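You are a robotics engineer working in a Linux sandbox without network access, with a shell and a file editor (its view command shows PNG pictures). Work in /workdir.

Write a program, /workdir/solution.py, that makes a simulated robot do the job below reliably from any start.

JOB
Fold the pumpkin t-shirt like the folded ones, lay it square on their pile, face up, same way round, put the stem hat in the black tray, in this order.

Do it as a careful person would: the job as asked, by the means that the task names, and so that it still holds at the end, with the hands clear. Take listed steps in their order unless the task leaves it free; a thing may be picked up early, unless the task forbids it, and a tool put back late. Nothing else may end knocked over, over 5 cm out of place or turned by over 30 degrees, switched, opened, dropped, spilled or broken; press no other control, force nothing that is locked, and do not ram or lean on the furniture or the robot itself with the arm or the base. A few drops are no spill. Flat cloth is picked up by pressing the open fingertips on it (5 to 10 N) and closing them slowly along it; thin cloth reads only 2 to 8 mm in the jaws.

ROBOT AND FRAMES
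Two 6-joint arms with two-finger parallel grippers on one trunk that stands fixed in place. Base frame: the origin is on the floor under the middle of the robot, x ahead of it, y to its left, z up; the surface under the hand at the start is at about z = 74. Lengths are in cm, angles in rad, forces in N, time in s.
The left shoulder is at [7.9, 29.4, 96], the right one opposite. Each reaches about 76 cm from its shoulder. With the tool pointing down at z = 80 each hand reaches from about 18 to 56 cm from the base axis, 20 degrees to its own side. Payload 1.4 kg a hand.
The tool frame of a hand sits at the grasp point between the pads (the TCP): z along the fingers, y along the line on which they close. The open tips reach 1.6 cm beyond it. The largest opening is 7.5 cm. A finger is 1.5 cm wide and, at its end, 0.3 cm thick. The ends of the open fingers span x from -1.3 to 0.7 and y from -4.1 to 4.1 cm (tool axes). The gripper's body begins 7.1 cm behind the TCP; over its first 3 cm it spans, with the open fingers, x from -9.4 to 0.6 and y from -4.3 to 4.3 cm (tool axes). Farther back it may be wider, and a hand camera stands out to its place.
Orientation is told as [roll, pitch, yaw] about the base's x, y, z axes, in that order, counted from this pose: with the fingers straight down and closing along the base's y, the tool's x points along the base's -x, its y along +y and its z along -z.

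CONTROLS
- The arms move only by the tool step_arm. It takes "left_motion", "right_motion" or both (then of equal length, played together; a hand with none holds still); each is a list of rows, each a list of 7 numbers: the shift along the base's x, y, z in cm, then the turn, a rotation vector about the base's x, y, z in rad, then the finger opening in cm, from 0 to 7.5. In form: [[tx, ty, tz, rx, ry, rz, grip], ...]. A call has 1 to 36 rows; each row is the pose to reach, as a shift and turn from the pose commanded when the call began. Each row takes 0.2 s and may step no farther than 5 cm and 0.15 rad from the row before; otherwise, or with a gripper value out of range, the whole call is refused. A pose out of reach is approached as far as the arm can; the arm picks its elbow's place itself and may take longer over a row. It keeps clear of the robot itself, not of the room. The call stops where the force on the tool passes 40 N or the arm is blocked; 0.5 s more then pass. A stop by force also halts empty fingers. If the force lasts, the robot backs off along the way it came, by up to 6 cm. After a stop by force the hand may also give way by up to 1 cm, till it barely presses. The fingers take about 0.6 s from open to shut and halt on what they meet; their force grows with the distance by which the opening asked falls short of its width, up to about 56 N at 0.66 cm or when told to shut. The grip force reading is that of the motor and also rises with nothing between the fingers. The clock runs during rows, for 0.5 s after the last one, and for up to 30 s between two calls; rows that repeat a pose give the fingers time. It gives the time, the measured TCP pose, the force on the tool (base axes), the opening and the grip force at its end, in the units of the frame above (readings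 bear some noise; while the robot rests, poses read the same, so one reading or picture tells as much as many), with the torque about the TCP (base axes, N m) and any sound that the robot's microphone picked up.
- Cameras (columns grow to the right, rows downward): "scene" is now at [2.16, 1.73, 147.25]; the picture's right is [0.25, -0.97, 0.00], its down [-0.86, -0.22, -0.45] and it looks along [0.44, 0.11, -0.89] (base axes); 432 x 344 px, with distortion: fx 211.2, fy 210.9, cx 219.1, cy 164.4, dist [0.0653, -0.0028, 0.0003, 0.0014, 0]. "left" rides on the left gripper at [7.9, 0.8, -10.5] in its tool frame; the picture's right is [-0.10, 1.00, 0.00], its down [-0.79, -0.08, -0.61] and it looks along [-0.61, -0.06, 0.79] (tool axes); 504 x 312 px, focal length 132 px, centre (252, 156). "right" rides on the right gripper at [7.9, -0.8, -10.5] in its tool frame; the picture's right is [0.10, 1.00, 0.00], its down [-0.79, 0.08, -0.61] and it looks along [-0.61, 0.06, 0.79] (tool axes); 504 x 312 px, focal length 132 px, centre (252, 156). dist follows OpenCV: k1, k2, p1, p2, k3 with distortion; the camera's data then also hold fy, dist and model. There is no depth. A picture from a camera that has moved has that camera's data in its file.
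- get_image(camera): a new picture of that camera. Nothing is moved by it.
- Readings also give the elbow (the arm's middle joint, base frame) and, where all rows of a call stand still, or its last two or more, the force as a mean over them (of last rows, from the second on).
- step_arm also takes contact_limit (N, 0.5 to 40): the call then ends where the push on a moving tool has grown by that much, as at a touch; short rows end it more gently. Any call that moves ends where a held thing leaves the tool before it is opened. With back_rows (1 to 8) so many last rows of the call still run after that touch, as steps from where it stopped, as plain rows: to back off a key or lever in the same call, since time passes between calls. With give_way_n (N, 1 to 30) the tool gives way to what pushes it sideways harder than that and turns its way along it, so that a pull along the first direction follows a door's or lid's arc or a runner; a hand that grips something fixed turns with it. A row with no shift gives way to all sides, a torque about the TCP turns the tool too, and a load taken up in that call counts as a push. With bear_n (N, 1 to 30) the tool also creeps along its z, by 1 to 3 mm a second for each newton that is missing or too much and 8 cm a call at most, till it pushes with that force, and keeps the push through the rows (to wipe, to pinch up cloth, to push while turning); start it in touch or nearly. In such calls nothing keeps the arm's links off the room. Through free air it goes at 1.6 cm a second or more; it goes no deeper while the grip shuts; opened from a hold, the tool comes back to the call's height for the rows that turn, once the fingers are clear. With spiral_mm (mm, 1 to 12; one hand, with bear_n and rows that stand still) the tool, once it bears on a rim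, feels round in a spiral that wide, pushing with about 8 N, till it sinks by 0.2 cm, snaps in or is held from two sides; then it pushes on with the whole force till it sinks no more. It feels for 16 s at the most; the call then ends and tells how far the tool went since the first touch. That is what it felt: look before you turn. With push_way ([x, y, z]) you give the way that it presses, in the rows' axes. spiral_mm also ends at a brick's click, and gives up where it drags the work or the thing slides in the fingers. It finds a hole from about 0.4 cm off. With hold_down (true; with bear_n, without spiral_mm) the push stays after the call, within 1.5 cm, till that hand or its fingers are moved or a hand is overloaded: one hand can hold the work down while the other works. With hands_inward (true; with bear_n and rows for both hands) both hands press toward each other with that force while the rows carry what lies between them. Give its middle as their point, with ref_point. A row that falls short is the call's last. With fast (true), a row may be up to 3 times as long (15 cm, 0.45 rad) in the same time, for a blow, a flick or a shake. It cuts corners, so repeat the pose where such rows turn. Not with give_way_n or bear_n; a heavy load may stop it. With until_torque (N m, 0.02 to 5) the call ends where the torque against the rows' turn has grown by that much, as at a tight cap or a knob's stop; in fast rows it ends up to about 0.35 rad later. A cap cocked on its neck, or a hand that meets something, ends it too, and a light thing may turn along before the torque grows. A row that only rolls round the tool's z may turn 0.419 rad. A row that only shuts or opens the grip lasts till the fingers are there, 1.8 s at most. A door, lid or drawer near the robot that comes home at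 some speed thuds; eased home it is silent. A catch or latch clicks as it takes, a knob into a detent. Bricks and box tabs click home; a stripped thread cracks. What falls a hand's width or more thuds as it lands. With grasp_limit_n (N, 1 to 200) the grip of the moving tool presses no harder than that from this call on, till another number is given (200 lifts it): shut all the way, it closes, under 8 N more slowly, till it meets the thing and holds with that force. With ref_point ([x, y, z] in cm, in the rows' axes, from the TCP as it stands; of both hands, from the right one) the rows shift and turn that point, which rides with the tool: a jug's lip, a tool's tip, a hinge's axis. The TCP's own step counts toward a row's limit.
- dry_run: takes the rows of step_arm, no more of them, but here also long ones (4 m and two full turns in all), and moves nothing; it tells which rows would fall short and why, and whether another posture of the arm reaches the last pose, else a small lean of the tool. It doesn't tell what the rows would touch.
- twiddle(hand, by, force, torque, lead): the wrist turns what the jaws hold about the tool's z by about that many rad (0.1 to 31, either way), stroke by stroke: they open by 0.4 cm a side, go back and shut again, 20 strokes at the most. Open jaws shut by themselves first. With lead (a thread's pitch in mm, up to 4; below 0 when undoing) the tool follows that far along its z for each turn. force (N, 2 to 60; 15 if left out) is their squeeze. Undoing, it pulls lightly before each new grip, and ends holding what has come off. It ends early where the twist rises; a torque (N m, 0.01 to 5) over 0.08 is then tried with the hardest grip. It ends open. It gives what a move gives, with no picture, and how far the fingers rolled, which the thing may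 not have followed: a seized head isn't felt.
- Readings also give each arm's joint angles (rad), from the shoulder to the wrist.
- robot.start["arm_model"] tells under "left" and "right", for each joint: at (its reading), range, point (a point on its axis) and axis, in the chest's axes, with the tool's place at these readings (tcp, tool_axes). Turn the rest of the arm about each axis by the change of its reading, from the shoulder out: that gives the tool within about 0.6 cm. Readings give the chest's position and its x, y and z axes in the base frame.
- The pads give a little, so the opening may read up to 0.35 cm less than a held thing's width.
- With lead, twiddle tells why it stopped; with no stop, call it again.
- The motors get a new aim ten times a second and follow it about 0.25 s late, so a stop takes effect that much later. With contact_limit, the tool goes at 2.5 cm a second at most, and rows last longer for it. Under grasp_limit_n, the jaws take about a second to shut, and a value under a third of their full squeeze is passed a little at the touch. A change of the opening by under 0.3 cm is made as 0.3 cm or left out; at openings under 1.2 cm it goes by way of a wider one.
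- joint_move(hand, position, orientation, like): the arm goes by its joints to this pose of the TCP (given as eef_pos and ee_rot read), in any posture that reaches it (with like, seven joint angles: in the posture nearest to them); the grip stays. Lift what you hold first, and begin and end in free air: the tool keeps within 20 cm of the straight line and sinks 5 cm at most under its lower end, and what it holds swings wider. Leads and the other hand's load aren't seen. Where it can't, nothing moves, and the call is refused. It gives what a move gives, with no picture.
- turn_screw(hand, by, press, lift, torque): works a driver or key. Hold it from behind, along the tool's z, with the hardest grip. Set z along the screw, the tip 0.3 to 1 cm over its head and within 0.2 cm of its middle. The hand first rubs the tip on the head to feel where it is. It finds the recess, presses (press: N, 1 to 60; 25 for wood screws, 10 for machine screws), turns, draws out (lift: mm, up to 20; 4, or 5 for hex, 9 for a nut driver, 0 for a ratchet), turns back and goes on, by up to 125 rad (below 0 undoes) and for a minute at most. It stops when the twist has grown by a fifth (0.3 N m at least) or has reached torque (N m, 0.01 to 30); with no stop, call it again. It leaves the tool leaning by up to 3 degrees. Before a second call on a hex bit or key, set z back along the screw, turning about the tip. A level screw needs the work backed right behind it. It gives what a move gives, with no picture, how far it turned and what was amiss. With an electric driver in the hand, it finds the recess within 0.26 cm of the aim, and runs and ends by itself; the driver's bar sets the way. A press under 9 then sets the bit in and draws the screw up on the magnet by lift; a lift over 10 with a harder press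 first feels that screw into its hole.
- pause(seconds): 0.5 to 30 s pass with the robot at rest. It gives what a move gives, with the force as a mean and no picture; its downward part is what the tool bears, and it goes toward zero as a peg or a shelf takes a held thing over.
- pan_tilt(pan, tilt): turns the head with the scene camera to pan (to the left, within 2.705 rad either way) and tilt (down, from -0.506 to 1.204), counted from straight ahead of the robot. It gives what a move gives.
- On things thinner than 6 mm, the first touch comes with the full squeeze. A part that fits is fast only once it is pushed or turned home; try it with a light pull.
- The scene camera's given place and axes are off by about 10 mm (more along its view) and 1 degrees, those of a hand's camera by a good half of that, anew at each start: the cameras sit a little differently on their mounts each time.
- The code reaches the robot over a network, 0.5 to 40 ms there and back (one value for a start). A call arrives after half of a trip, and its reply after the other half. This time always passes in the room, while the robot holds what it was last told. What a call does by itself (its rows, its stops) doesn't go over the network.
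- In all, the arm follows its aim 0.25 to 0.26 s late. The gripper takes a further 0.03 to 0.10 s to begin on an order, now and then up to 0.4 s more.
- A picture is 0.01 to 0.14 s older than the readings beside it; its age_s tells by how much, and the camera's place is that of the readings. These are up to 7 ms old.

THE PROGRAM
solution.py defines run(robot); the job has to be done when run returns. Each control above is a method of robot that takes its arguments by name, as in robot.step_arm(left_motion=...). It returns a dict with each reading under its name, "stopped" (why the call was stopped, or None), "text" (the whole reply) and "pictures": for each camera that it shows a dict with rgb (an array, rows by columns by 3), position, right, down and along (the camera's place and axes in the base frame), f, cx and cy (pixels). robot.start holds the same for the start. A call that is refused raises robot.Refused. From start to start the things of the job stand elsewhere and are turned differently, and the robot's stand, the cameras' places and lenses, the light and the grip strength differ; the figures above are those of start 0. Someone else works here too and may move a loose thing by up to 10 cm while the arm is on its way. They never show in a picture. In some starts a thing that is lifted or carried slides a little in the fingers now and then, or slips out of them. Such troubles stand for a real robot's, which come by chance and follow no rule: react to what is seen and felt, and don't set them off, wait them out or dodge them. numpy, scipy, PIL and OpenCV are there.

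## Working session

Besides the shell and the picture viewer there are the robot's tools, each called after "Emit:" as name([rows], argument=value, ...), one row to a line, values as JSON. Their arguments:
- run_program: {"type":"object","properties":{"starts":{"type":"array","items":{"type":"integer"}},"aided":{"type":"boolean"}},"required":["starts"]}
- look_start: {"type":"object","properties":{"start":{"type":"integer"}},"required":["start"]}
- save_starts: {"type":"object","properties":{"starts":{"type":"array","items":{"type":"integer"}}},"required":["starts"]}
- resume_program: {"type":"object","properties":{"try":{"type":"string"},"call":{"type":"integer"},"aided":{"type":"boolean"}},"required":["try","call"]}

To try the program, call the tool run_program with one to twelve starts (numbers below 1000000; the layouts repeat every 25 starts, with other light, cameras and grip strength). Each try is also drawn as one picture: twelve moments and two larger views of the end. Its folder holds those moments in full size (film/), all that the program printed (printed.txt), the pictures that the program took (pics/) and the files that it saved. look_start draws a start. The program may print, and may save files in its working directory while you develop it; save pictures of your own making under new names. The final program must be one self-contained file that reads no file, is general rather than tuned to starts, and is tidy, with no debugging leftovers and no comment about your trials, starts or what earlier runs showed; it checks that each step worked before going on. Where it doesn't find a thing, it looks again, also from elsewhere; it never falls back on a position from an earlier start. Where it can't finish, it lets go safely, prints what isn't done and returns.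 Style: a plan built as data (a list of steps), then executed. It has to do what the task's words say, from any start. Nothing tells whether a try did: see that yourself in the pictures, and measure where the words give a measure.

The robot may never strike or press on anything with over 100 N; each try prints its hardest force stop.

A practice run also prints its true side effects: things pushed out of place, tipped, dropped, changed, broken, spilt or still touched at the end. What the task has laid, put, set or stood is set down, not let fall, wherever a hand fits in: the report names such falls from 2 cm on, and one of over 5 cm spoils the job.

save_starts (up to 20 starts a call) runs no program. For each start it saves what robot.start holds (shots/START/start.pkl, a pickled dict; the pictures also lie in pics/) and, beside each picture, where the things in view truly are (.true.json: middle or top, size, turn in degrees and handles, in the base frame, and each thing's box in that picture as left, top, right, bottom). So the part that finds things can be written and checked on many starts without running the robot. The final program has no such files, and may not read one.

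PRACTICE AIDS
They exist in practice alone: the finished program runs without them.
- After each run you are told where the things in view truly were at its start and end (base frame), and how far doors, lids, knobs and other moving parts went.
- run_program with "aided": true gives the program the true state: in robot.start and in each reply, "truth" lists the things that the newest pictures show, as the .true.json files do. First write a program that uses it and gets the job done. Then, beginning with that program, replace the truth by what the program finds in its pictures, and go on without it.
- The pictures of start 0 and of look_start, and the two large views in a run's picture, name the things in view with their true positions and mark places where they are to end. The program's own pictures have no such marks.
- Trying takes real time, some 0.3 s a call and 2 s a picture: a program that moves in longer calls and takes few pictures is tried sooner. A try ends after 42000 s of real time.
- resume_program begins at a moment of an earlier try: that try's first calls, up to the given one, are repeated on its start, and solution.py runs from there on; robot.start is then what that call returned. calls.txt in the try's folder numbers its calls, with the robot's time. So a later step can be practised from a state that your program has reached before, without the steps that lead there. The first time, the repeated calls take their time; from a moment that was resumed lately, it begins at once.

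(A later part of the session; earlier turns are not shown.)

```bash
cd /workdir/dev; cat t4.py; echo; cat sv.py; echo; cat last.py; echo; cat z.py; echo; cat fake.py; echo; cat ../runs/023_start82/log.txt | cut -c1-260 | sed -n 1,200p | tail -130
```

```text
from view import *
import re
ims=[]
for run,s in ((23,82),(21,81),(21,85),(21,80),(21,82),(21,84)):
    L=open(glob.glob(f'/workdir/runs/{run:03d}_start{s}/log.txt')[0]).read().split('== 9')[1].split('\n')
    i=[k for k,l in enumerate(L) if re.search(r' (carry|lay_on_pile) l\[\S+ \S+ 8[3-7]',l)][0]
    for l in L[i+1:i+5]:
        m=re.search(r'pic (\S+)',l)
        if m:
            im=cv2.convertScaleAbs(load(f'{run}_{s}',m[1])[0]['rgb'][10:210,130:375,::-1],alpha=1.25); cv2.putText(im,f'{run}/{s}/{m[1]}',(4,14),0,.5,(0,255,255),1); ims.append(im)
cv2.imwrite('/workdir/v/o.png',tile(ims,6))

# sv.py cols run/names/starts : cropped top views round the shirt (names like S5)
from view import *
ims=[]
for spec in sys.argv[2:]:
  run,names,starts=spec.split('/')
  if '-' in starts: a,b=starts.split('-'); starts=','.join(map(str,range(int(a),int(b)+1)))
  for name in names.split(','):
    for s in starts.split(','):
        try: p,r,_=load(f'{run}_{s}',name)
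        except Exception as e: continue
        T=[t for t in r.get('truth',[]) if t['name']=='pumpkin t-shirt']; c=T[0]['centre'] if T else [40,10,74]
        long=T and T[0]['lies_open']>.38; hx=23 if long else 14; hy=(25 if T[0]['lies_open']>.7 else 14) if T else 14
        x=(int(c[0]-hx),int(c[0]+hx)); y=(int(c[1]-hy),int(c[1]+hy)); k=float(os.environ.get('K',6.2))
        im=top(p,z=max(74.3,c[2]+.5),s=k,x=x,y=y,grid=False)
        for t in T:
            for q in t['own_corners']+[t['neck']]: cv2.circle(im,(int((y[1]-q[1])*k),int((x[1]-q[0])*k)),2,(255,0,0),-1)
        im=cv2.convertScaleAbs(im,alpha=1.2); cv2.putText(im,f'{s}/{name}',(2,12),0,.45,(0,255,255),1); ims.append(im)
cols=int(sys.argv[1]); rows=[tile(ims[i:i+cols],cols) for i in range(0,len(ims),cols)]; w=max(r.shape[1] for r in rows)
cv2.imwrite('/workdir/v/o.png',np.vstack([cv2.copyMakeBorder(r,0,0,0,w-r.shape[1],0) for r in rows]))

# last.py cols run starts step cam idx[,idx] [z]: hand pictures by index (negative from the end)
from view import *
import re
ims=[]; run,starts,key,idx=sys.argv[2:6]
for s in starts.split(','):
    L=open(glob.glob(f'/workdir/runs/{int(run):03d}_start{s}/log.txt')[0]).read(); N=re.findall(rf'pic ({key}\d+)',L)
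    for i in idx.split(','):
        try: n=N[int(i)]
        except IndexError: continue
        im=load(f'{run}_{s}',n)[0]['rgb'][60:216,146:358,::-1]; im=cv2.convertScaleAbs(cv2.resize(im,None,fx=1.8,fy=1.8,interpolation=cv2.INTER_CUBIC),alpha=1.25)
        cv2.putText(im,f'{s}/{n}',(4,14),0,.5,(0,255,255),1); ims.append(im)
cv2.imwrite('/workdir/v/o.png',tile(ims,int(sys.argv[1])))

# z.py cols run/start/name,name .. : close-ups round the finger tips
from view import *
import re
ims=[]; K=float(os.environ.get('K',3))
for spec in sys.argv[2:]:
    run,starts,names=spec.split('/')
    for s in starts.split(','):
      for n in names.split(','):
        try:
            if '-' in n:
                key,i=n.split('-'); L=open(glob.glob(f'/workdir/runs/{int(run):03d}_start{s}/log.txt')[0]).read(); n=re.findall(rf'pic ({key}\d+)',L)[-int(i)]
            im=load(f'{run}_{s}',n)[0]['rgb'][112:192,202:302,::-1]
        except Exception: continue
        im=cv2.resize(im,None,fx=K,fy=K,interpolation=cv2.INTER_CUBIC); im=(255*(im/255.)**.75).astype('u1')
        cv2.putText(im,f'{s}/{n}',(4,14),0,.5,(0,255,255),1); ims.append(im)
cv2.imwrite('/workdir/v/o.png',tile(ims,int(sys.argv[1])))

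# offline smoke test: an ideal robot that returns saved pictures
import sys,pickle,glob,json,os,numpy as np,runpy
from scipy.spatial.transform import Rotation as Rot
from view import load
def things(n): return json.load(open(glob.glob(f'/workdir/shots/{n}/pics/*scene.true.json')[0]))['things']
def centre(n,name): return np.array([t for t in things(n) if t['name']==name][0]['centre'])*[1,1,0]
class Fake:
    class Refused(Exception): pass
    def __init__(s,n):
        s.start=pickle.load(open(f'/workdir/shots/0/start.pkl','rb')); s.s=dict(s.start); s.s['stopped']=None; s.s['text']=''; s.phase=0; s.n=n
    def step_arm(s,**kw):
        s.s=dict(s.s); n=None
        for h in ('left','right'):
            m=kw.get(h+'_motion')
            if m is None: continue
            m=np.array(m); assert len(m)<=36 and n in (None,len(m)); n=len(m)
            full=np.vstack([np.zeros(7),m]); st=np.linalg.norm(np.diff(full[:,:3],axis=0),axis=1).max(); r=Rot.from_rotvec(full[:,3:6]); tr=(r[1:]*r[:-1].inv()).magnitude().max()
            assert st<=5 and tr<=.15 and m[:,6].min()>=0 and m[:,6].max()<=7.5,(st,tr)
            s.s[h+'_eef_pos']=np.array(s.s[h+'_eef_pos'])+m[-1,:3]; s.s[h+'_ee_rot']=list((Rot.from_rotvec(m[-1,3:6])*Rot.from_euler('xyz',s.s[h+'_ee_rot'])).as_euler('xyz'))
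            s.s[h+'_opening']=round(max(.8,m[-1,6]),2)
            if 'bear_n' in kw: s.s[h+'_eef_pos'][2]=75.8
        s.s['time_s']+=.2*n+.5; return s.s
    def get_image(s,camera):
        if camera!='scene': return s.s
        p=[s.start['pictures']['scene'],None,load('15_0','B')[0],load('15_0','P')[0],load('15_0','X')[0],load('15_0','T')[0],load('19_0','Y')[0],load('19_0','Y')[0]][s.phase]
        if p is None: p=dict(s.start['pictures']['scene'])
        d=centre(s.n,'pumpkin t-shirt')-centre(0,'pumpkin t-shirt'); d[0]*=s.phase<3
        return {**s.s,'pictures':{'scene':{**p,'position':p['position']+d}}}
    def pan_tilt(s,**k): return s.s
    def pause(s,**k): return s.s
os.makedirs('/tmp/f',exist_ok=True); os.chdir('/tmp/f')
for n in sys.argv[1:]:
    os.environ['START']=n; g=runpy.run_path('/workdir/solution.py'); G=g['run'].__globals__; r=Fake(int(n)%25)
    G['match']=lambda *a,**k:(np.zeros(3),1.); G['mount_error']=lambda *a:np.zeros(3); G['white_balance']=lambda p:np.array([1.05,1.22,1.27]); ft=G['find_tray']; G['find_tray']=lambda p,*a: None if a else ft(p)
    fh=G['find_hat']; G['find_hat']=lambda p,near,within=None: near if within else (near if r.phase==7 else fh(p,near))
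    def stepper(st,phase):
        def act(job): job.bias=np.array([1.3,.5,0]); st.act(job); r.phase=phase; job.see_shirt() if phase==3 else job.see_packet() if phase==5 else 0
        return st._replace(act=act)
    P=G['PLAN']
    for i,st in enumerate(P):
        for key,ph in (('left side',1),('right side',2),('pull',3),('hem up',4),('round',5),('lay the',6),('hat',7)):
            if key in st.name: P[i]=stepper(st,ph)
        if 'left side' in st.name: P[i]=P[i]._replace(done=lambda job,d=st.done:d(job) or r.phase>=1)
    if 'D' in G: G['D'].resume=None
    g['run'](r); print(n,'t',round(r.s['time_s']))

90 [105] pinch_up r[25.2 19.5 79.7][-18 -26 96] F[-1 1 0] o0.0/40 
91 [106] pinch_up r[25.2 19.6 80.1][-18 -27 97] F[-1 0 0] o5.52/0 
92 [107] land_on_edges r[23.9 20.1 79.1][-14 -30 95] F[0 1 -1] o5.52/0 
93 pic 6r7 [[24.9, 21.2, 74.6], [25.9, 28.3, 75.8], [54.5, 18.2, 75.1], [55.1, 27.1, 76.0]] [61.8, 23.6, 74.2] 77.7
  > match [0.1 2.6] q0.99 at [22.3  22.38]
94 [108] land_on_edges r[23.6 20.2 79. ][-14 -30 95] F[-1 -3 1] o5.12/0 
  !! right hand out of reach, approached as far as the arm can: row 1 (row 1: the arm would meet the robot's body; short by 1.5 cm and 0.0 rad)
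95 [110] press r[23.6 20.5 77.7][-14 -30 95] F[0 1 0] o5.12/0 
  !! right hand out of reach, approached as far as the arm can: row 6 (row 6: the arm would meet the robot's body; short by 0.0 cm and 0.0 rad)
96 pic 6r8 [[24.9, 21.2, 74.6], [26.0, 28.3, 75.8], [54.5, 18.2, 75.1], [55.1, 27.1, 76.0]] [61.8, 23.6, 74.2] 77.7
  > match [ 0.1 -2.3] q1.00 at [22.4  20.08]
97 [112] pinch_up r[26. 21.1 76.4][-19 -31 97] F[-2 -1 4] o0.19/46 
98 [113] pinch_up r[26.2 19. 77.1][-17 -29 96] F[0 2 -1] o0.19/46 
  > take_edge [12.04  1.22]
99 [116] carry l[22.8 32.1 93.2][6 -31 -87] F[0 1 -1] o0.21/58 r[22.4 20.4 93.5][-10 -28 94] F[0 -1 -1] o0.19/45 
100 pic 6l5 [[23.1, 21.7, 92.4], [22.8, 30.0, 92.8], [42.8, 19.8, 75.0], [43.7, 28.6, 76.0]] [50.3, 25.0, 74.2] 94.7
101 pic 6r9 [[23.1, 21.7, 92.4], [22.8, 30.0, 92.8], [42.8, 19.8, 75.0], [43.7, 28.6, 76.0]] [50.3, 25.0, 74.2] 94.7
102 [118] carry l[35.1 31.5 87.9][6 -30 -94] F[-1 -1 0] o0.21/58 r[34.7 20.1 89. ][-6 -30 91] F[-2 -4 -1] o0.19/46 
103 pic 6l6 [[34.9, 21.5, 88.2], [34.7, 29.6, 87.4], [42.9, 19.7, 75.1], [43.3, 28.6, 76.1]] [50.1, 25.2, 74.2] 89.3
  > match [ 2.  -0.8] q0.96 at [50.7  30.84]
104 pic 6r10 [[34.9, 21.5, 88.2], [34.7, 29.6, 87.4], [42.9, 19.7, 75.1], [43.3, 28.6, 76.1]] [50.1, 25.2, 74.2] 89.3
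  > match [1.  4.2] q1.00 at [49.28 20.85]
105 [120] carry l[44.6 33. 79.7][1 -31 -92] F[-3 -1 0] o0.21/58 r[43.2 21.5 79.9][-4 -43 91] F[-4 -4 0] o0.19/46 
106 pic 6l7 [[43.6, 22.9, 79.4], [44.0, 31.1, 79.4], [42.9, 19.7, 75.0], [43.5, 28.6, 75.8]] [50.1, 25.2, 74.2] 81.2
  > match [ 0.  -1.6] q0.98 at [50.2  31.74]
107 pic 6r11 [[43.6, 22.9, 79.4], [44.0, 31.1, 79.4], [42.9, 19.7, 75.0], [43.5, 28.6, 75.8]] [50.1, 25.2, 74.2] 81.2
  > match [-0.1  2.6] q0.99 at [49.68 20.95]
108 [121] carry l[47.8 33.4 77.1][1 -31 -92] F[-2 0 0] o0.21/58 r[47. 22.3 77.6][-10 -49 96] F[0 0 1] o0.19/45 
109 pic 6l8 [[47.5, 23.3, 77.2], [47.1, 31.5, 76.9], [44.7, 20.3, 74.4], [45.4, 29.0, 75.2]] [51.7, 25.8, 74.2] 78.5
110 [123] release l[49.4 35.2 81.3][-1 -30 -91] F[-1 0 0] o2.52/0 r[48.3 18.3 79.3][-12 -49 96] F[2 2 0] o2.54/0 
111 pic 6l9 [[49.3, 22.9, 75.6], [49.3, 30.2, 76.0], [44.3, 19.4, 74.6], [45.8, 28.2, 75.4]] [51.8, 24.3, 74.2] 77.3
112 [124] let_fall l[46.8 41.3 84.2][-2 -30 -88] F[1 1 -1] o2.52/0 r[45.5 12.6 82.7][-12 -49 97] F[1 1 -1] o2.54/0 
113 [125] rise l[46.7 41.3 85.5][-2 -30 -88] F[1 0 -2] o2.52/0 r[45.2 12.3 84.6][-12 -49 96] F[0 0 -1] o2.54/0 
114 [131] park l[24. 49.7 97.8][0 -17 45] F[1 -1 -1] o3.82/0 r[23.8 -45.2 97.8][-2 -15 -29] F[0 2 0] o4.04/0 
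115 pic 6s1 [[49.3, 22.9, 75.6], [49.3, 30.2, 76.0], [44.3, 19.4, 74.6], [45.8, 28.2, 75.4]] [51.8, 24.3, 74.2] 77.3
  > after: True shirt [23.86 24.55] -1.6 box [42.27 25.12] -5.0 [19.51 17.65  1.  ]
== 7 turn the folded shirt round (call 115) bias [-0.7  0.3]
116 [134] come l[41.6 25.4 82. ][0 0 86] F[-1 0 0] o7.41/0 
117 [135] drag l[41.9 25.4 77.6][0 0 86] F[0 0 1] o7.41/0 
118 [137] press l[42. 25.4 75. ][0 0 86] F[-2 -1 6] o7.4/0 
119 [143] drag l[43.4 19. 74.8][5 -1 -100] F[1 -2 11] o7.39/0 
120 [144] drag l[40.8 20.2 80.8][0 0 -100] F[0 1 -1] o7.41/0 
121 [147] turn_packet l[41. 20. 84.4][0 -1 -8] F[-2 1 0] o7.41/0 
122 [150] park l[24.1 50.1 96.4][0 -17 45] F[0 1 1] o4.07/0 
123 pic 7s0 [[35.3, 23.1, 75.3], [35.3, 16.1, 75.9], [40.4, 26.7, 74.6], [38.8, 17.8, 75.4]] [32.8, 21.7, 74.2] 77.3
  > after: True shirt [23.86 24.55] -1.6 box [42.38 21.84] -6.0 [20.58 17.4   1.  ]
== 8 measure the pile (call 123) bias [-0.7  0.3]
124 pic 8s0 [[35.3, 23.1, 75.3], [35.3, 16.1, 75.9], [40.4, 26.7, 74.6], [38.8, 17.8, 75.4]] [32.8, 21.7, 74.2] 77.3
125 [155] come l[31.8 -2.8 85.7][1 -30 -84] F[-1 1 -1] o4.07/0 r[33. -19.4 85.9][0 -28 94] F[2 0 1] o4.04/0 
126 [156] carry l[33.7 -4.3 81.5][-8 -30 -80] F[-2 1 1] o4.07/0 r[34.6 -17.7 81.2][9 -28 91] F[-2 0 1] o4.04/0 
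127 pic 8l0 [[35.3, 23.1, 75.3], [35.3, 16.1, 75.9], [40.4, 26.7, 74.6], [38.8, 17.8, 75.4]] [32.8, 21.7, 74.2] 77.3
  > match [ 0.3 -3.2] q1.00 at [35.43 -6.46]
128 pic 8r0 [[35.3, 23.1, 75.3], [35.3, 16.1, 75.9], [40.4, 26.7, 74.6], [38.8, 17.8, 75.4]] [32.8, 21.7, 74.2] 77.3
  > match [0.5 0.3] q0.96 at [ 36.94 -17.9 ]
129 [157] carry l[33.9 -5.5 81.2][-8 -30 -80] F[-2 2 1] o4.07/0 r[35.3 -18.7 81.2][9 -28 91] F[-2 0 0] o4.04/0 
130 pic 8l1 [[35.3, 23.1, 75.3], [35.3, 16.1, 75.9], [40.4, 26.7, 74.6], [38.8, 17.8, 75.4]] [32.8, 21.7, 74.2] 77.3
  > match [-0.2 -1.9] q0.99 at [35.33 -6.61]
131 pic 8r1 [[35.3, 23.1, 75.3], [35.3, 16.1, 75.9], [40.4, 26.7, 74.6], [38.8, 17.8, 75.4]] [32.8, 21.7, 74.2] 77.3
  > match [0.3 1.2] q0.97 at [ 37.14 -18.45]
132 [158] rise l[33.8 -5.7 86.9][-10 -29 -80] F[0 0 0] o4.07/0 r[35.2 -18.8 87.2][10 -28 90] F[0 1 -1] o4.04/0 
  > after: True shirt [23.86 24.55] -1.6 box [42.38 21.84] -6.0 [20.58 17.4   1.  ]
== 9 lay (call 132) bias [-0.7  0.3]
133 [164] park l[24.1 49.8 97.1][0 -17 45] F[0 0 0] o4.07/0 r[23.8 -45.1 97.3][-2 -15 -29] F[0 -1 -1] o4.04/0 
134 pic 9s0 [[35.3, 23.1, 75.3], [35.3, 16.1, 75.9], [40.4, 26.7, 74.6], [38.8, 17.8, 75.4]] [32.8, 21.7, 74.2] 77.3
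135 [169] come l[33.1 29.7 82.5][6 -29 -98] F[1 1 1] o5.47/0 r[31. 16.4 82.6][-4 -29 86] F[-1 -2 0] o5.54/0 
136 pic 9l0 [[35.3, 23.1, 75.3], [35.3, 16.1, 75.9], [40.4, 26.7, 74.6], [38.8, 17.8, 75.4]] [32.8, 21.7, 74.2] 77.3
  > match [ 1.2 -1.3] q0.99 at [33.4  28.17]
137 pic 9r0 [[35.3, 23.1, 75.3], [35.3, 16.1, 75.9], [40.4, 26.7, 74.6], [38.8, 17.8, 75.4]] [32.8, 21.7, 74.2] 77.3
  > match [0.1 2.7] q0.99 at [30.99 19.64]
138 [170] land_on_edges l[34.1 29.8 77.5][6 -29 -98] F[0 2 1] o5.47/0 r[30.9 17.9 77.5][-4 -29 86] F[-1 -2 0] o5.54/0 
139 pic 9l1 [[35.3, 23.1, 75.3], [35.2, 16.4, 75.7], [40.4, 26.7, 74.6], [38.8, 17.8, 75.4]] [32.8, 21.7, 74.2] 77.3
  > match [-0.1  0.3] q0.98 at [33.3  28.47]
140 pic 9r1 [[35.3, 23.1, 75.3], [35.2, 16.4, 75.7], [40.4, 26.7, 74.6], [38.8, 17.8, 75.4]] [32.8, 21.7, 74.2] 77.3
  > match [-0.1 -0.4] q0.98 at [30.89 19.24]
141 [171] land_on_edges l[33.9 29.8 75.8][5 -29 -98] F[0 0 1] o3.37/0 r[31.2 18.3 76.3][-4 -29 86] F[0 -1 2] o3.44/0 
142 [173] press l[34. 29.7 74.7][5 -29 -98] F[-1 1 7] o3.36/0 r[31.6 18.9 76.1][-5 -30 86] F[-2 -2 4] o3.44/0 
143 pic 9l2 [[35.4, 23.1, 75.3], [35.6, 17.0, 75.0], [40.4, 26.7, 74.6], [38.9, 18.0, 75.4]] [32.9, 21.7, 74.2] 77.3
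  > match [0.  0.5] q0.96 at [33.3  28.97]
144 pic 9r2 [[35.4, 23.1, 75.3], [35.6, 17.0, 75.0], [40.4, 26.7, 74.6], [38.9, 18.0, 75.4]] [32.9, 21.7, 74.2] 77.3
  > match [ 0.2 -1.6] q0.98 at [31.09 17.64]
145 [175] pinch_up l[35.6 29.4 74.7][6 -30 -98] F[-3 0 6] o0.0/1 r[33.1 19.2 76.2][-5 -31 87] F[-2 -2 5] o0.0/45 
146 [176] pinch_up l[35.1 29.1 75.8][4 -30 -97] F[0 0 -1] o0.0/1 r[32.9 17.7 76.3][-3 -28 85] F[2 1 -2] o0.0/44 
147 [178] pinch_up l[35.4 29.2 75.9][4 -30 -98] F[0 1 -1] o5.55/0 r[32.9 17.7 76.4][-3 -28 85] F[0 1 0] o5.45/0 
148 [178] land_on_edges l[34.6 29. 77.7][5 -30 -98] F[0 1 0] o5.55/0 r[32.3 17.6 77.9][-4 -28 86] F[1 2 0] o5.45/0 
149 pic 9l3 [[35.9, 22.6, 75.3], [37.1, 16.3, 75.7], [40.5, 26.8, 74.6], [39.8, 17.8, 75.4]] [33.5, 21.1, 74.2] 77.3
  > match [ 0.1 -0.7] q0.99 at [33.4  28.27]
150 pic 9r3 [[35.9, 22.6, 75.3], [37.1, 16.3, 75.7], [40.5, 26.8, 74.6], [39.8, 17.8, 75.4]] [33.5, 21.1, 74.2] 77.3
  > match [1.2 1.3] q0.96 at [32.29 18.94]
151 [180] land_on_edges l[34.3 29.3 76.4][6 -30 -98] F[0 0 1] o3.75/0 r[32.7 18.1 77.3][-4 -29 86] F[2 2 1] o3.75/0 
152 [182] press l[34.3 29.3 74.7][6 -30 -98] F[-1 -1 6] o3.74/0 r[32.9 18.4 75.9][-5 -30 86] F[-2 -2 4] o3.75/0 
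153 pic 9l4 [[35.9, 22.6, 75.3], [37.2, 16.6, 75.1], [40.5, 26.8, 74.5], [39.8, 17.9, 75.3]] [33.5, 21.0, 74.2] 77.2
  > match [0.2 0.3] q0.95 at [33.6  28.57]
154 pic 9r4 [[35.9, 22.6, 75.3], [37.2, 16.6, 75.1], [40.5, 26.8, 74.5], [39.8, 17.9, 75.3]] [33.5, 21.0, 74.2] 77.2
  > match [ 0.1 -1.4] q0.94 at [32.39 17.54]
155 [184] pinch_up l[35.7 28.9 74.7][5 -31 -97] F[-2 1 5] o0.23/58 r[34.7 19. 76. ][-5 -32 87] F[-2 -1 4] o0.17/37 
156 [185] pinch_up l[35.6 28.8 75.8][4 -31 -97] F[0 0 0] o0.23/58 r[34.5 17.8 76.5][-3 -28 86] F[-1 -1 -1] o0.17/37 
157 pic 9l5 [[35.5, 22.5, 75.4], [36.8, 16.2, 75.6], [39.7, 27.0, 74.5], [39.7, 17.9, 75.4]] [35.2, 20.2, 75.6] 77.4
158 pic 9r5 [[35.5, 22.5, 75.4], [36.8, 16.2, 75.6], [39.7, 27.0, 74.5], [39.7, 17.9, 75.4]] [35.2, 20.2, 75.6] 77.4
159 [186] take_packet l[36.6 28.9 76.2][32 -26 -111] F[0 0 0] o0.23/58 r[35.5 17.6 76.7][-32 -25 98] F[1 2 0] o0.17/37 
160 pic 9l6 [[36.6, 22.3, 75.4], [38.1, 16.1, 75.9], [40.7, 26.8, 74.5], [40.8, 17.9, 75.5]] [36.4, 20.1, 75.6] 77.3
161 pic 9r6 [[36.6, 22.3, 75.4], [38.1, 16.1, 75.9], [40.7, 26.8, 74.5], [40.8, 17.9, 75.5]] [36.4, 20.1, 75.6] 77.3
162 [188] take_packet l[38.3 28.9 77.2][33 -26 -111] F[-1 0 -1] o3.83/0 r[37. 16.9 77.3][-32 -24 99] F[-1 0 0] o3.81/0 
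163 pic 9l7 [[36.6, 22.1, 75.4], [39.7, 15.2, 76.6], [40.7, 26.8, 74.5], [40.8, 17.7, 75.4]] [34.7, 20.2, 74.7] 78.6
164 pic 9r7 [[36.6, 22.1, 75.4], [39.7, 15.2, 76.6], [40.7, 26.8, 74.5], [40.8, 17.7, 75.4]] [34.7, 20.2, 74.7] 78.6
165 [189] take_packet l[38.8 28.9 76.7][15 -29 -103] F[-2 -1 1] o3.83/0 r[37.6 17.5 77.9][-14 -28 91] F[-1 -3 0] o3.81/0 
166 [191] press l[39.1 28.9 75.1][15 -29 -103] F[-1 0 7] o3.83/0 r[37.8 17.9 76.3][-14 -29 91] F[0 -1 2] o3.81/0 
167 pic 9l8 [[36.6, 22.2, 75.4], [40.0, 15.1, 75.8], [40.7, 26.8, 74.4], [40.8, 17.8, 74.9]] [34.8, 20.3, 74.7] 78.3
168 pic 9r8 [[36.6, 22.2, 75.4], [40.0, 15.1, 75.8], [40.7, 26.8, 74.4], [40.8, 17.8, 74.9]] [34.8, 20.3, 74.6] 78.3
169 [194] take_packet l[39.7 28.5 75.2][27 -28 -109] F[-2 2 8] o0.72/14 r[38.7 18.6 76.1][-27 -29 96] F[-2 -1 5] o0.67/8 
170 pic 9l9 [[36.8, 22.2, 75.1], [40.0, 15.8, 75.2], [40.8, 26.7, 74.5], [41.1, 18.2, 74.5]] [35.5, 20.9, 75.1] 77.9
171 pic 9r9 [[36.8, 22.2, 75.1], [40.0, 15.8, 75.2], [40.8, 26.7, 74.5], [41.1, 18.2, 74.5]] [35.5, 20.9, 75.1] 77.9
172 [195] take_packet l[38.6 28.5 76.2][24 -29 -108] F[0 0 0] o0.72/13 r[38.1 17.5 76.7][-25 -27 95] F[1 1 0] o0.62/6 
173 pic 9l10 [[36.0, 22.0, 75.7], [39.2, 14.8, 75.7], [39.7, 26.8, 74.9], [40.3, 17.6, 74.6]] [34.9, 20.7, 74.5] 78.7
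174 pic 9r10 [[36.0, 22.0, 75.7], [39.2, 14.8, 75.7], [39.7, 26.8, 74.9], [40.3, 17.6, 74.6]] [34.9, 20.7, 74.5] 78.7
175 [196] carry l[42.2 30. 84.7][0 -30 -96] F[-2 0 -1] o0.68/11 r[40.2 16.8 84.4][0 -32 84] F[-1 0 -2] o0.4/58 
176 pic 9l11 [[39.6, 23.6, 84.8], [40.9, 14.4, 83.2], [42.5, 26.3, 83.4], [41.5, 19.1, 82.1]] [37.4, 22.9, 84.5] 87.6
177 pic 9r11 [[39.6, 23.6, 84.9], [40.9, 14.4, 83.2], [42.5, 26.3, 83.4], [41.5, 19.1, 82.1]] [37.4, 22.9, 84.5] 87.6
178 [199] carry l[46.4 29.6 98.3][10 -29 -100] F[-1 0 0] o0.68/11 r[45.3 16.2 98.5][-17 -43 94] F[2 3 0] o0.4/58 
179 [203] carry l[17.9 -7.7 99. ][11 -29 -91] F[1 -2 1] o0.68/11 r[19. -20.5 100. ][-11 -29 100] F[1 0 0] o0.4/58 
180 pic 9l12 [[17.5, -13.3, 98.3], [19.5, -22.1, 99.6], [20.0, -10.4, 96.9], [19.8, -17.0, 97.0]] [15.3, -13.9, 98.9] 101.3
181 pic 9r12 [[17.5, -13.3, 98.2], [19.5, -22.1, 99.6], [20.0, -10.4, 96.9], [19.8, -17.0, 97.0]] [15.3, -13.9, 98.8] 101.2
182 [206] carry l[29.8 -6.3 85.1][-5 -30 -82] F[-1 2 0] o0.66/9 r[31.3 -19.7 84.4][5 -28 92] F[-1 1 -1] o0.4/58 
183 [208] carry l[33.6 -6.1 81. ][-9 -30 -80] F[-1 1 0] o0.67/10 r[35.7 -19.2 80.7][9 -28 90] F[-1 1 0] o0.4/58 
184 pic 9l13 [[33.9, -11.8, 81.6], [36.1, -20.3, 81.0], [34.0, -8.9, 79.2], [34.1, -15.3, 79.0]] [33.4, -12.1, 83.7] 85.3
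185 [210] release l[35.7 -3.7 85.1][-10 -28 -80] F[0 -1 0] o2.47/0 r[38. -20.9 85.5][11 -28 90] F[-2 0 0] o2.5/0 
186 pic 9l14 [[38.7, -11.6, 78.5], [38.2, -19.8, 78.7], [34.5, -8.9, 79.5], [34.1, -15.4, 78.8]] [39.4, -12.7, 78.3] 82.3
187 [211] let_fall l[32.7 1.6 88.5][-9 -29 -80] F[1 -1 0] o2.47/0 r[36. -27.1 88.9][10 -28 90] F[2 -1 0] o2.5/0 
188 [216] park l[24.1 50.1 97.6][0 -17 45] F[0 0 -2] o3.97/0 r[23.8 -44.9 97.2][-2 -15 -29] F[1 0 -2] o4.0/0 
189 pic 9s1 [[38.7, -11.6, 78.5], [38.2, -19.8, 78.7], [34.5, -8.9, 79.5], [34.1, -15.4, 78.8]] [39.3, -12.7, 78.3] 82.3
  > after: True shirt [23.86 24.55] -1.6 box [42.38 21.84] -6.0 [20.58 17.4   1.  ]
```

```bash
cd /workdir/dev; sed -n 238,275p p1.py; sed -n 1,72p ../runs/023_start82/log.txt | cut -c1-230; cat view.py
```

```text
    def press(self, hands, force):
        self.bear({hand: [self.aim[hand]] * 8 for hand in hands}, force)

    def _note_aim(self, hand, goal, bearing):
        reached = self.pose(hand)
        if self.reply["stopped"] or "out of reach" in self.reply["text"]:
            goal = reached._replace(grip=goal.grip)
        elif bearing:
            give = 0.3 + (distance(goal.tip, SHOULDER[hand]) / 42) ** 2
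            goal = goal._replace(tip=at_height(goal.tip, reached.tip[2] - give))
        self.aim[hand] = goal

    def _row(self, hand, pose):
        start = self.aim[hand]
        shift = (pose.tip - pose.axes @ TIP) - (start.tip - start.axes @ TIP)
        turn = Rotation.from_matrix(pose.axes @ start.axes.T).as_rotvec()
        return [float(x) for x in (*shift, *turn, pose.grip)]

    def _reachable(self, row):
        """The row with the hands far enough apart and leaning as their joints need."""
        left, right = (row.get(hand, self.aim[hand]).tip for hand in SIDES)
        lack = max(0, PAIR_GAP - distance(left, right)) * unit((left - right) * LEVEL) / len(row)
        tips = {hand: pose.tip + SIDES[hand] * lack for hand, pose in row.items()}
        return {hand: Pose(tips[hand], within_joints(hand, tips[hand], pose.axes), pose.grip)
                for hand, pose in row.items()}

    @staticmethod
    def _divide(first, last, step, turn):
        count = 1
        for hand, a in first.items():
            b = last[hand]
            count = max(count, np.linalg.norm(b.tip - a.tip) / step,
                        np.linalg.norm(b.tip - a.tip - (b.axes - a.axes) @ TIP) / 4.9,
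                        Rotation.from_matrix(b.axes @ a.axes.T).magnitude() / turn)
        return [{hand: Pose(a.tip + (last[hand].tip - a.tip) * share,
                            blend(a.axes, last[hand].axes, share),
                            a.grip + (last[hand].grip - a.grip) * share) for hand, a in first.items()}
== 6 fold the hem up to the collar (call 59) bias [-0.1 -1. ]
60 pic 6s0 [[25.0, 21.0, 74.6], [24.7, 29.0, 74.6], [54.8, 18.1, 75.1], [55.6, 26.9, 76.0]] [62.2, 23.3, 74.2] 76.7
61 [80] come l[24.7 28.9 82.9][15 -28 -98] F[2 1 1] o5.51/0 r[24. 17.5 83. ][-15 -29 95] F[0 -2 0] o5.53/0 
62 pic 6l0 [[25.0, 21.0, 74.6], [24.7, 29.0, 74.6], [54.8, 18.1, 75.1], [55.6, 26.9, 76.0]] [62.2, 23.3, 74.2] 76.7
  > match [ 0.5 -0.6] q1.00 at [24.41 28.18]
63 pic 6r0 [[25.0, 21.0, 74.6], [24.7, 29.0, 74.6], [54.8, 18.1, 75.1], [55.6, 26.9, 76.0]] [62.2, 23.3, 74.2] 76.7
  > match [-1.2  5.2] q0.99 at [22.4  22.78]
64 [81] land_on_edges l[25.1 29.8 80.6][15 -28 -98] F[0 0 0] o5.51/0 r[23.2 18.2 80.5][-15 -28 96] F[0 -2 0] o5.53/0 
  !! right hand out of reach, approached as far as the arm can: row 1 (row 1: the arm would meet the robot's body; short by 0.5 cm and 0.0 rad)
65 pic 6l1 [[25.0, 21.0, 74.6], [24.7, 29.0, 74.6], [54.8, 18.1, 75.1], [55.6, 26.9, 76.0]] [62.2, 23.3, 74.2] 76.7
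  > match [-0.1  0.2] q1.00 at [24.31 28.38]
66 pic 6r1 [[25.0, 21.0, 74.6], [24.7, 29.0, 74.6], [54.8, 18.1, 75.1], [55.6, 26.9, 76.0]] [62.2, 23.3, 74.2] 76.7
  > match [0.  0.2] q0.99 at [22.4  22.98]
67 [82] land_on_edges l[25.7 30.9 77.6][14 -28 -96] F[0 -1 0] o3.81/0 r[23.3 18.3 80.6][-15 -28 96] F[0 0 0] o3.83/0 
  !! right hand out of reach, approached as far as the arm can: row 1 (row 1: the arm would meet the robot's body; short by 3.6 cm and 0.017 rad)
68 [84] press l[25.8 30.9 75.1][14 -28 -97] F[-1 0 1] o3.81/0 r[23.3 18.8 78.6][-15 -29 96] F[0 -1 1] o3.83/0 
69 pic 6l2 [[25.0, 21.0, 74.6], [24.7, 29.0, 74.6], [54.8, 18.1, 75.1], [55.6, 26.9, 76.0]] [62.2, 23.3, 74.2] 76.7
  > match [-0.2  0.5] q0.99 at [24.11 28.88]
70 pic 6r2 [[25.0, 21.0, 74.6], [24.7, 29.0, 74.6], [54.8, 18.1, 75.1], [55.6, 26.9, 76.0]] [62.2, 23.3, 74.2] 76.7
  > match [-0.1 -1.2] q1.00 at [22.3  21.78]
71 [86] land_on_edges l[25. 30.7 77.4][14 -28 -96] F[0 0 2] o3.81/0 r[22.4 19.8 81.1][-15 -29 96] F[0 -1 0] o3.83/0 
72 [88] press l[25. 30.6 74.9][14 -28 -96] F[-2 0 7] o3.81/0 r[22.4 20.1 78.8][-15 -29 96] F[0 0 1] o3.83/0 
73 pic 6l3 [[25.0, 21.0, 74.6], [24.7, 29.0, 74.6], [54.8, 18.1, 75.1], [55.6, 26.9, 76.0]] [62.2, 23.3, 74.2] 76.7
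  > match [-0.2 -0.2] q0.98 at [23.91 28.68]
74 pic 6r3 [[25.0, 21.0, 74.6], [24.7, 29.0, 74.6], [54.8, 18.1, 75.1], [55.6, 26.9, 76.0]] [62.2, 23.3, 74.2] 76.7
  > match [-0.3 -1.3] q1.00 at [22.   20.48]
75 [89] land_on_edges l[24.9 30.6 77.2][14 -28 -96] F[-1 -1 1] o3.81/0 
76 [91] press l[24.8 30.6 74.9][14 -28 -96] F[-1 3 10] o3.81/0 
77 pic 6l4 [[25.0, 21.0, 74.6], [24.7, 29.0, 74.6], [54.8, 18.1, 75.1], [55.6, 26.9, 76.0]] [62.2, 23.3, 74.2] 76.7
  > match [0.  0.2] q0.98 at [23.91 28.88]
78 [93] pinch_up l[26.2 30.1 74.7][15 -30 -97] F[-2 1 4] o0.22/59 r[24.2 19.7 76.7][-17 -28 96] F[-1 -1 1] o0.0/45 
79 [94] pinch_up l[26.5 30. 76.4][15 -30 -97] F[0 0 -1] o0.21/58 r[24.3 19. 78.2][-16 -27 96] F[0 1 0] o0.0/45 
80 [96] pinch_up r[24.4 19.1 78.4][-16 -27 96] F[0 0 -1] o5.52/0 
81 [96] land_on_edges r[23.6 19.6 78.6][-15 -27 96] F[1 -1 -1] o5.52/0 
  !! right hand out of reach, approached as far as the arm can: row 1 (row 1: the arm would meet the robot's body; short by 0.7 cm and 0.017 rad)
82 pic 6r4 [[24.9, 21.2, 74.6], [25.9, 28.3, 75.7], [54.5, 18.2, 75.1], [55.1, 27.1, 76.0]] [61.8, 23.6, 74.2] 77.7
  > match [0.2 2. ] q1.00 at [22.2  22.48]
83 [98] land_on_edges r[23.6 19.6 78.6][-15 -27 96] F[0 0 0] o4.52/0 
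  !! right hand out of reach, approached as far as the arm can: row 1 (row 1: the arm would meet the robot's body; short by 2.0 cm and 0.017 rad)
84 [100] press r[23.8 20.2 77.6][-16 -29 96] F[0 0 0] o4.52/0 
85 pic 6r5 [[24.9, 21.2, 74.6], [25.9, 28.3, 75.7], [54.5, 18.2, 75.1], [55.1, 27.1, 76.0]] [61.8, 23.6, 74.2] 77.7
  > match [ 0.2 -1.3] q0.99 at [22.4  21.18]
86 [101] land_on_edges r[22.8 19.6 78.8][-15 -27 96] F[1 1 -1] o4.52/0 
  !! right hand out of reach, approached as far as the arm can: row 3 (row 3: the arm would meet the robot's body; short by 0.9 cm and 0.0 rad)
87 [102] press r[22.8 19.6 78.8][-15 -27 96] F[0 0 0] o4.52/0 
  !! right hand out of reach, approached as far as the arm can: row 1 (row 1: the arm would meet the robot's body; short by 0.0 cm and 0.0 rad)
88 pic 6r6 [[24.9, 21.2, 74.6], [25.9, 28.3, 75.7], [54.5, 18.2, 75.1], [55.1, 27.1, 76.0]] [61.8, 23.6, 74.2] 77.7
  > match [-0.2 -1.4] q0.98 at [22.2  19.78]
89 [104] pinch_up r[25.1 20.3 78.4][-19 -28 97] F[-2 0 0] o0.0/41 
90 [105] pinch_up r[25.2 19.5 79.7][-18 -26 96] F[-1 1 0] o0.0/40 
91 [106] pinch_up r[25.2 19.6 80.1][-18 -27 97] F[-1 0 0] o5.52/0 
92 [107] land_on_edges r[23.9 20.1 79.1][-14 -30 95] F[0 1 -1] o5.52/0 
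93 pic 6r7 [[24.9, 21.2, 74.6], [25.9, 28.3, 75.8], [54.5, 18.2, 75.1], [55.1, 27.1, 76.0]] [61.8, 23.6, 74.2] 77.7
  > match [0.1 2.6] q0.99 at [22.3  22.38]
94 [108] land_on_edges r[23.6 20.2 79. ][-14 -30 95] F[-1 -3 1] o5.12/0 
  !! right hand out of reach, approached as far as the arm can: row 1 (row 1: the arm would meet the robot's body; short by 1.5 cm and 0.0 rad)
95 [110] press r[23.6 20.5 77.7][-14 -30 95] F[0 1 0] o5.12/0 
  !! right hand out of reach, approached as far as the arm can: row 6 (row 6: the arm would meet the robot's body; short by 0.0 cm and 0.0 rad)
96 pic 6r8 [[24.9, 21.2, 74.6], [26.0, 28.3, 75.8], [54.5, 18.2, 75.1], [55.1, 27.1, 76.0]] [61.8, 23.6, 74.2] 77.7
  > match [ 0.1 -2.3] q1.00 at [22.4  20.08]
97 [112] pinch_up r[26. 21.1 76.4][-19 -31 97] F[-2 -1 4] o0.19/46 
98 [113] pinch_up r[26.2 19. 77.1][-17 -29 96] F[0 2 -1] o0.19/46 
  > take_edge [12.04  1.22]
99 [116] carry l[22.8 32.1 93.2][6 -31 -87] F[0 1 -1] o0.21/58 r[22.4 20.4 93.5][-10 -28 94] F[0 -1 -1] o0.19/45 
100 pic 6l5 [[23.1, 21.7, 92.4], [22.8, 30.0, 92.8], [42.8, 19.8, 75.0], [43.7, 28.6, 76.0]] [50.3, 25.0, 74.2] 94.7
101 pic 6r9 [[23.1, 21.7, 92.4], [22.8, 30.0, 92.8], [42.8, 19.8, 75.0], [43.7, 28.6, 76.0]] [50.3, 25.0, 74.2] 94.7
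102 [118] carry l[35.1 31.5 87.9][6 -30 -94] F[-1 -1 0] o0.21/58 r[34.7 20.1 89. ][-6 -30 91] F[-2 -4 -1] o0.19/46 
103 pic 6l6 [[34.9, 21.5, 88.2], [34.7, 29.6, 87.4], [42.9, 19.7, 75.1], [43.3, 28.6, 76.1]] [50.1, 25.2, 74.2] 89.3
  > match [ 2.  -0.8] q0.96 at [50.7  30.84]
104 pic 6r10 [[34.9, 21.5, 88.2], [34.7, 29.6, 87.4], [42.9, 19.7, 75.1], [43.3, 28.6, 76.1]] [50.1, 25.2, 74.2] 89.3
  > match [1.  4.2] q1.00 at [49.28 20.85]
105 [120] carry l[44.6 33. 79.7][1 -31 -92] F[-3 -1 0] o0.21/58 r[43.2 21.5 79.9][-4 -43 91] F[-4 -4 0] o0.19/46 
import numpy as np, cv2, pickle, sys, glob, os
def project(p,P):
    d=np.asarray(P,float)-p['position']; z=d@p['along']; x=d@p['right']/z; y=d@p['down']/z
    if 'dist' in p:
        k1,k2,p1,p2,k3=p['dist']; r=x*x+y*y; s=1+k1*r+k2*r*r+k3*r**3
        x,y=x*s+2*p1*x*y+p2*(r+2*x*x),y*s+p1*(r+2*y*y)+2*p2*x*y
    u=p['cx']+p['f']*x; v=p['cy']+p.get('fy',p['f'])*y
    return np.where(z>0,u,-1),np.where(z>0,v,-1)
def top(p,z=74.3,x=(12,72),y=(-42,52),s=8,grid=True):
    X,Y=np.meshgrid(np.arange(x[1],x[0],-1/s),np.arange(y[1],y[0],-1/s),indexing='ij')
    u,v=project(p,np.stack([X,Y,np.full_like(X,z)],-1))
    im=cv2.remap(np.ascontiguousarray(p['rgb'][:,:,::-1]),u.astype('f4'),v.astype('f4'),cv2.INTER_CUBIC)
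    if grid:
        for a in range(int(np.ceil(x[0]/10))*10,x[1],10):
            cv2.putText(im,str(a),(0,int((x[1]-a)*s)+4),0,.4,(255,255,255),1)
            for b in range(int(np.ceil(y[0]/10))*10,y[1],10):
                cv2.drawMarker(im,(int((y[1]-b)*s),int((x[1]-a)*s)),(255,255,255),0,5)
                cv2.putText(im,str(b),(int((y[1]-b)*s)-8,10),0,.4,(255,255,255),1)
    return im
def tile(ims,n):
    h=max(i.shape[0] for i in ims); w=max(i.shape[1] for i in ims)
    ims=[cv2.copyMakeBorder(i,0,h-i.shape[0]+2,0,w-i.shape[1]+2,0) for i in ims]
    while len(ims)%n: ims.append(np.zeros_like(ims[0]))
    return np.vstack([np.hstack(ims[i:i+n]) for i in range(0,len(ims),n)])
def load(run,name):
    r,_,s=str(run).partition('_'); d=glob.glob(f'/workdir/runs/{int(r):03d}_'+('start'+s if s else '*'))[0]
    return pickle.load(open(f'{d}/p_{name}.pkl','rb'))
if __name__=='__main__':
    # view.py run cols name[:t] ...   (t: top view)
    run=sys.argv[1]; ims=[]
    for n in sys.argv[3:]:
        name,*o=n.split(':'); p,r,_=load(run,name)
        if o and o[0]=='t':
            im=top(p,z=float(o[1]) if len(o)>1 else 74.3,s=5.4)
            for t in r.get('truth',[]):
                if t['name']=='pumpkin t-shirt':
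                    for c in t['own_corners']+[t['neck']]: cv2.circle(im,(int((52-c[1])*5.4),int((72-c[0])*5.4)),2,(255,0,0),-1)
        elif o and o[0]=='z': im=cv2.resize(p['rgb'][60:216,126:378,::-1],None,fx=2,fy=2,interpolation=cv2.INTER_CUBIC)
        else: im=np.ascontiguousarray(p['rgb'][:,:,::-1])
        im=cv2.convertScaleAbs(im,alpha=1.25)
        cv2.putText(im,name,(20,im.shape[0]-8),0,.6,(0,255,255),1); ims.append(im)
    cv2.imwrite('/workdir/v/o.png',tile(ims,int(sys.argv[2])))
```

```bash
cd /workdir/dev; K=5 python3 sv.py 12 21/S3,S6,S7,S9/75-86
```

```text
(no output)
```

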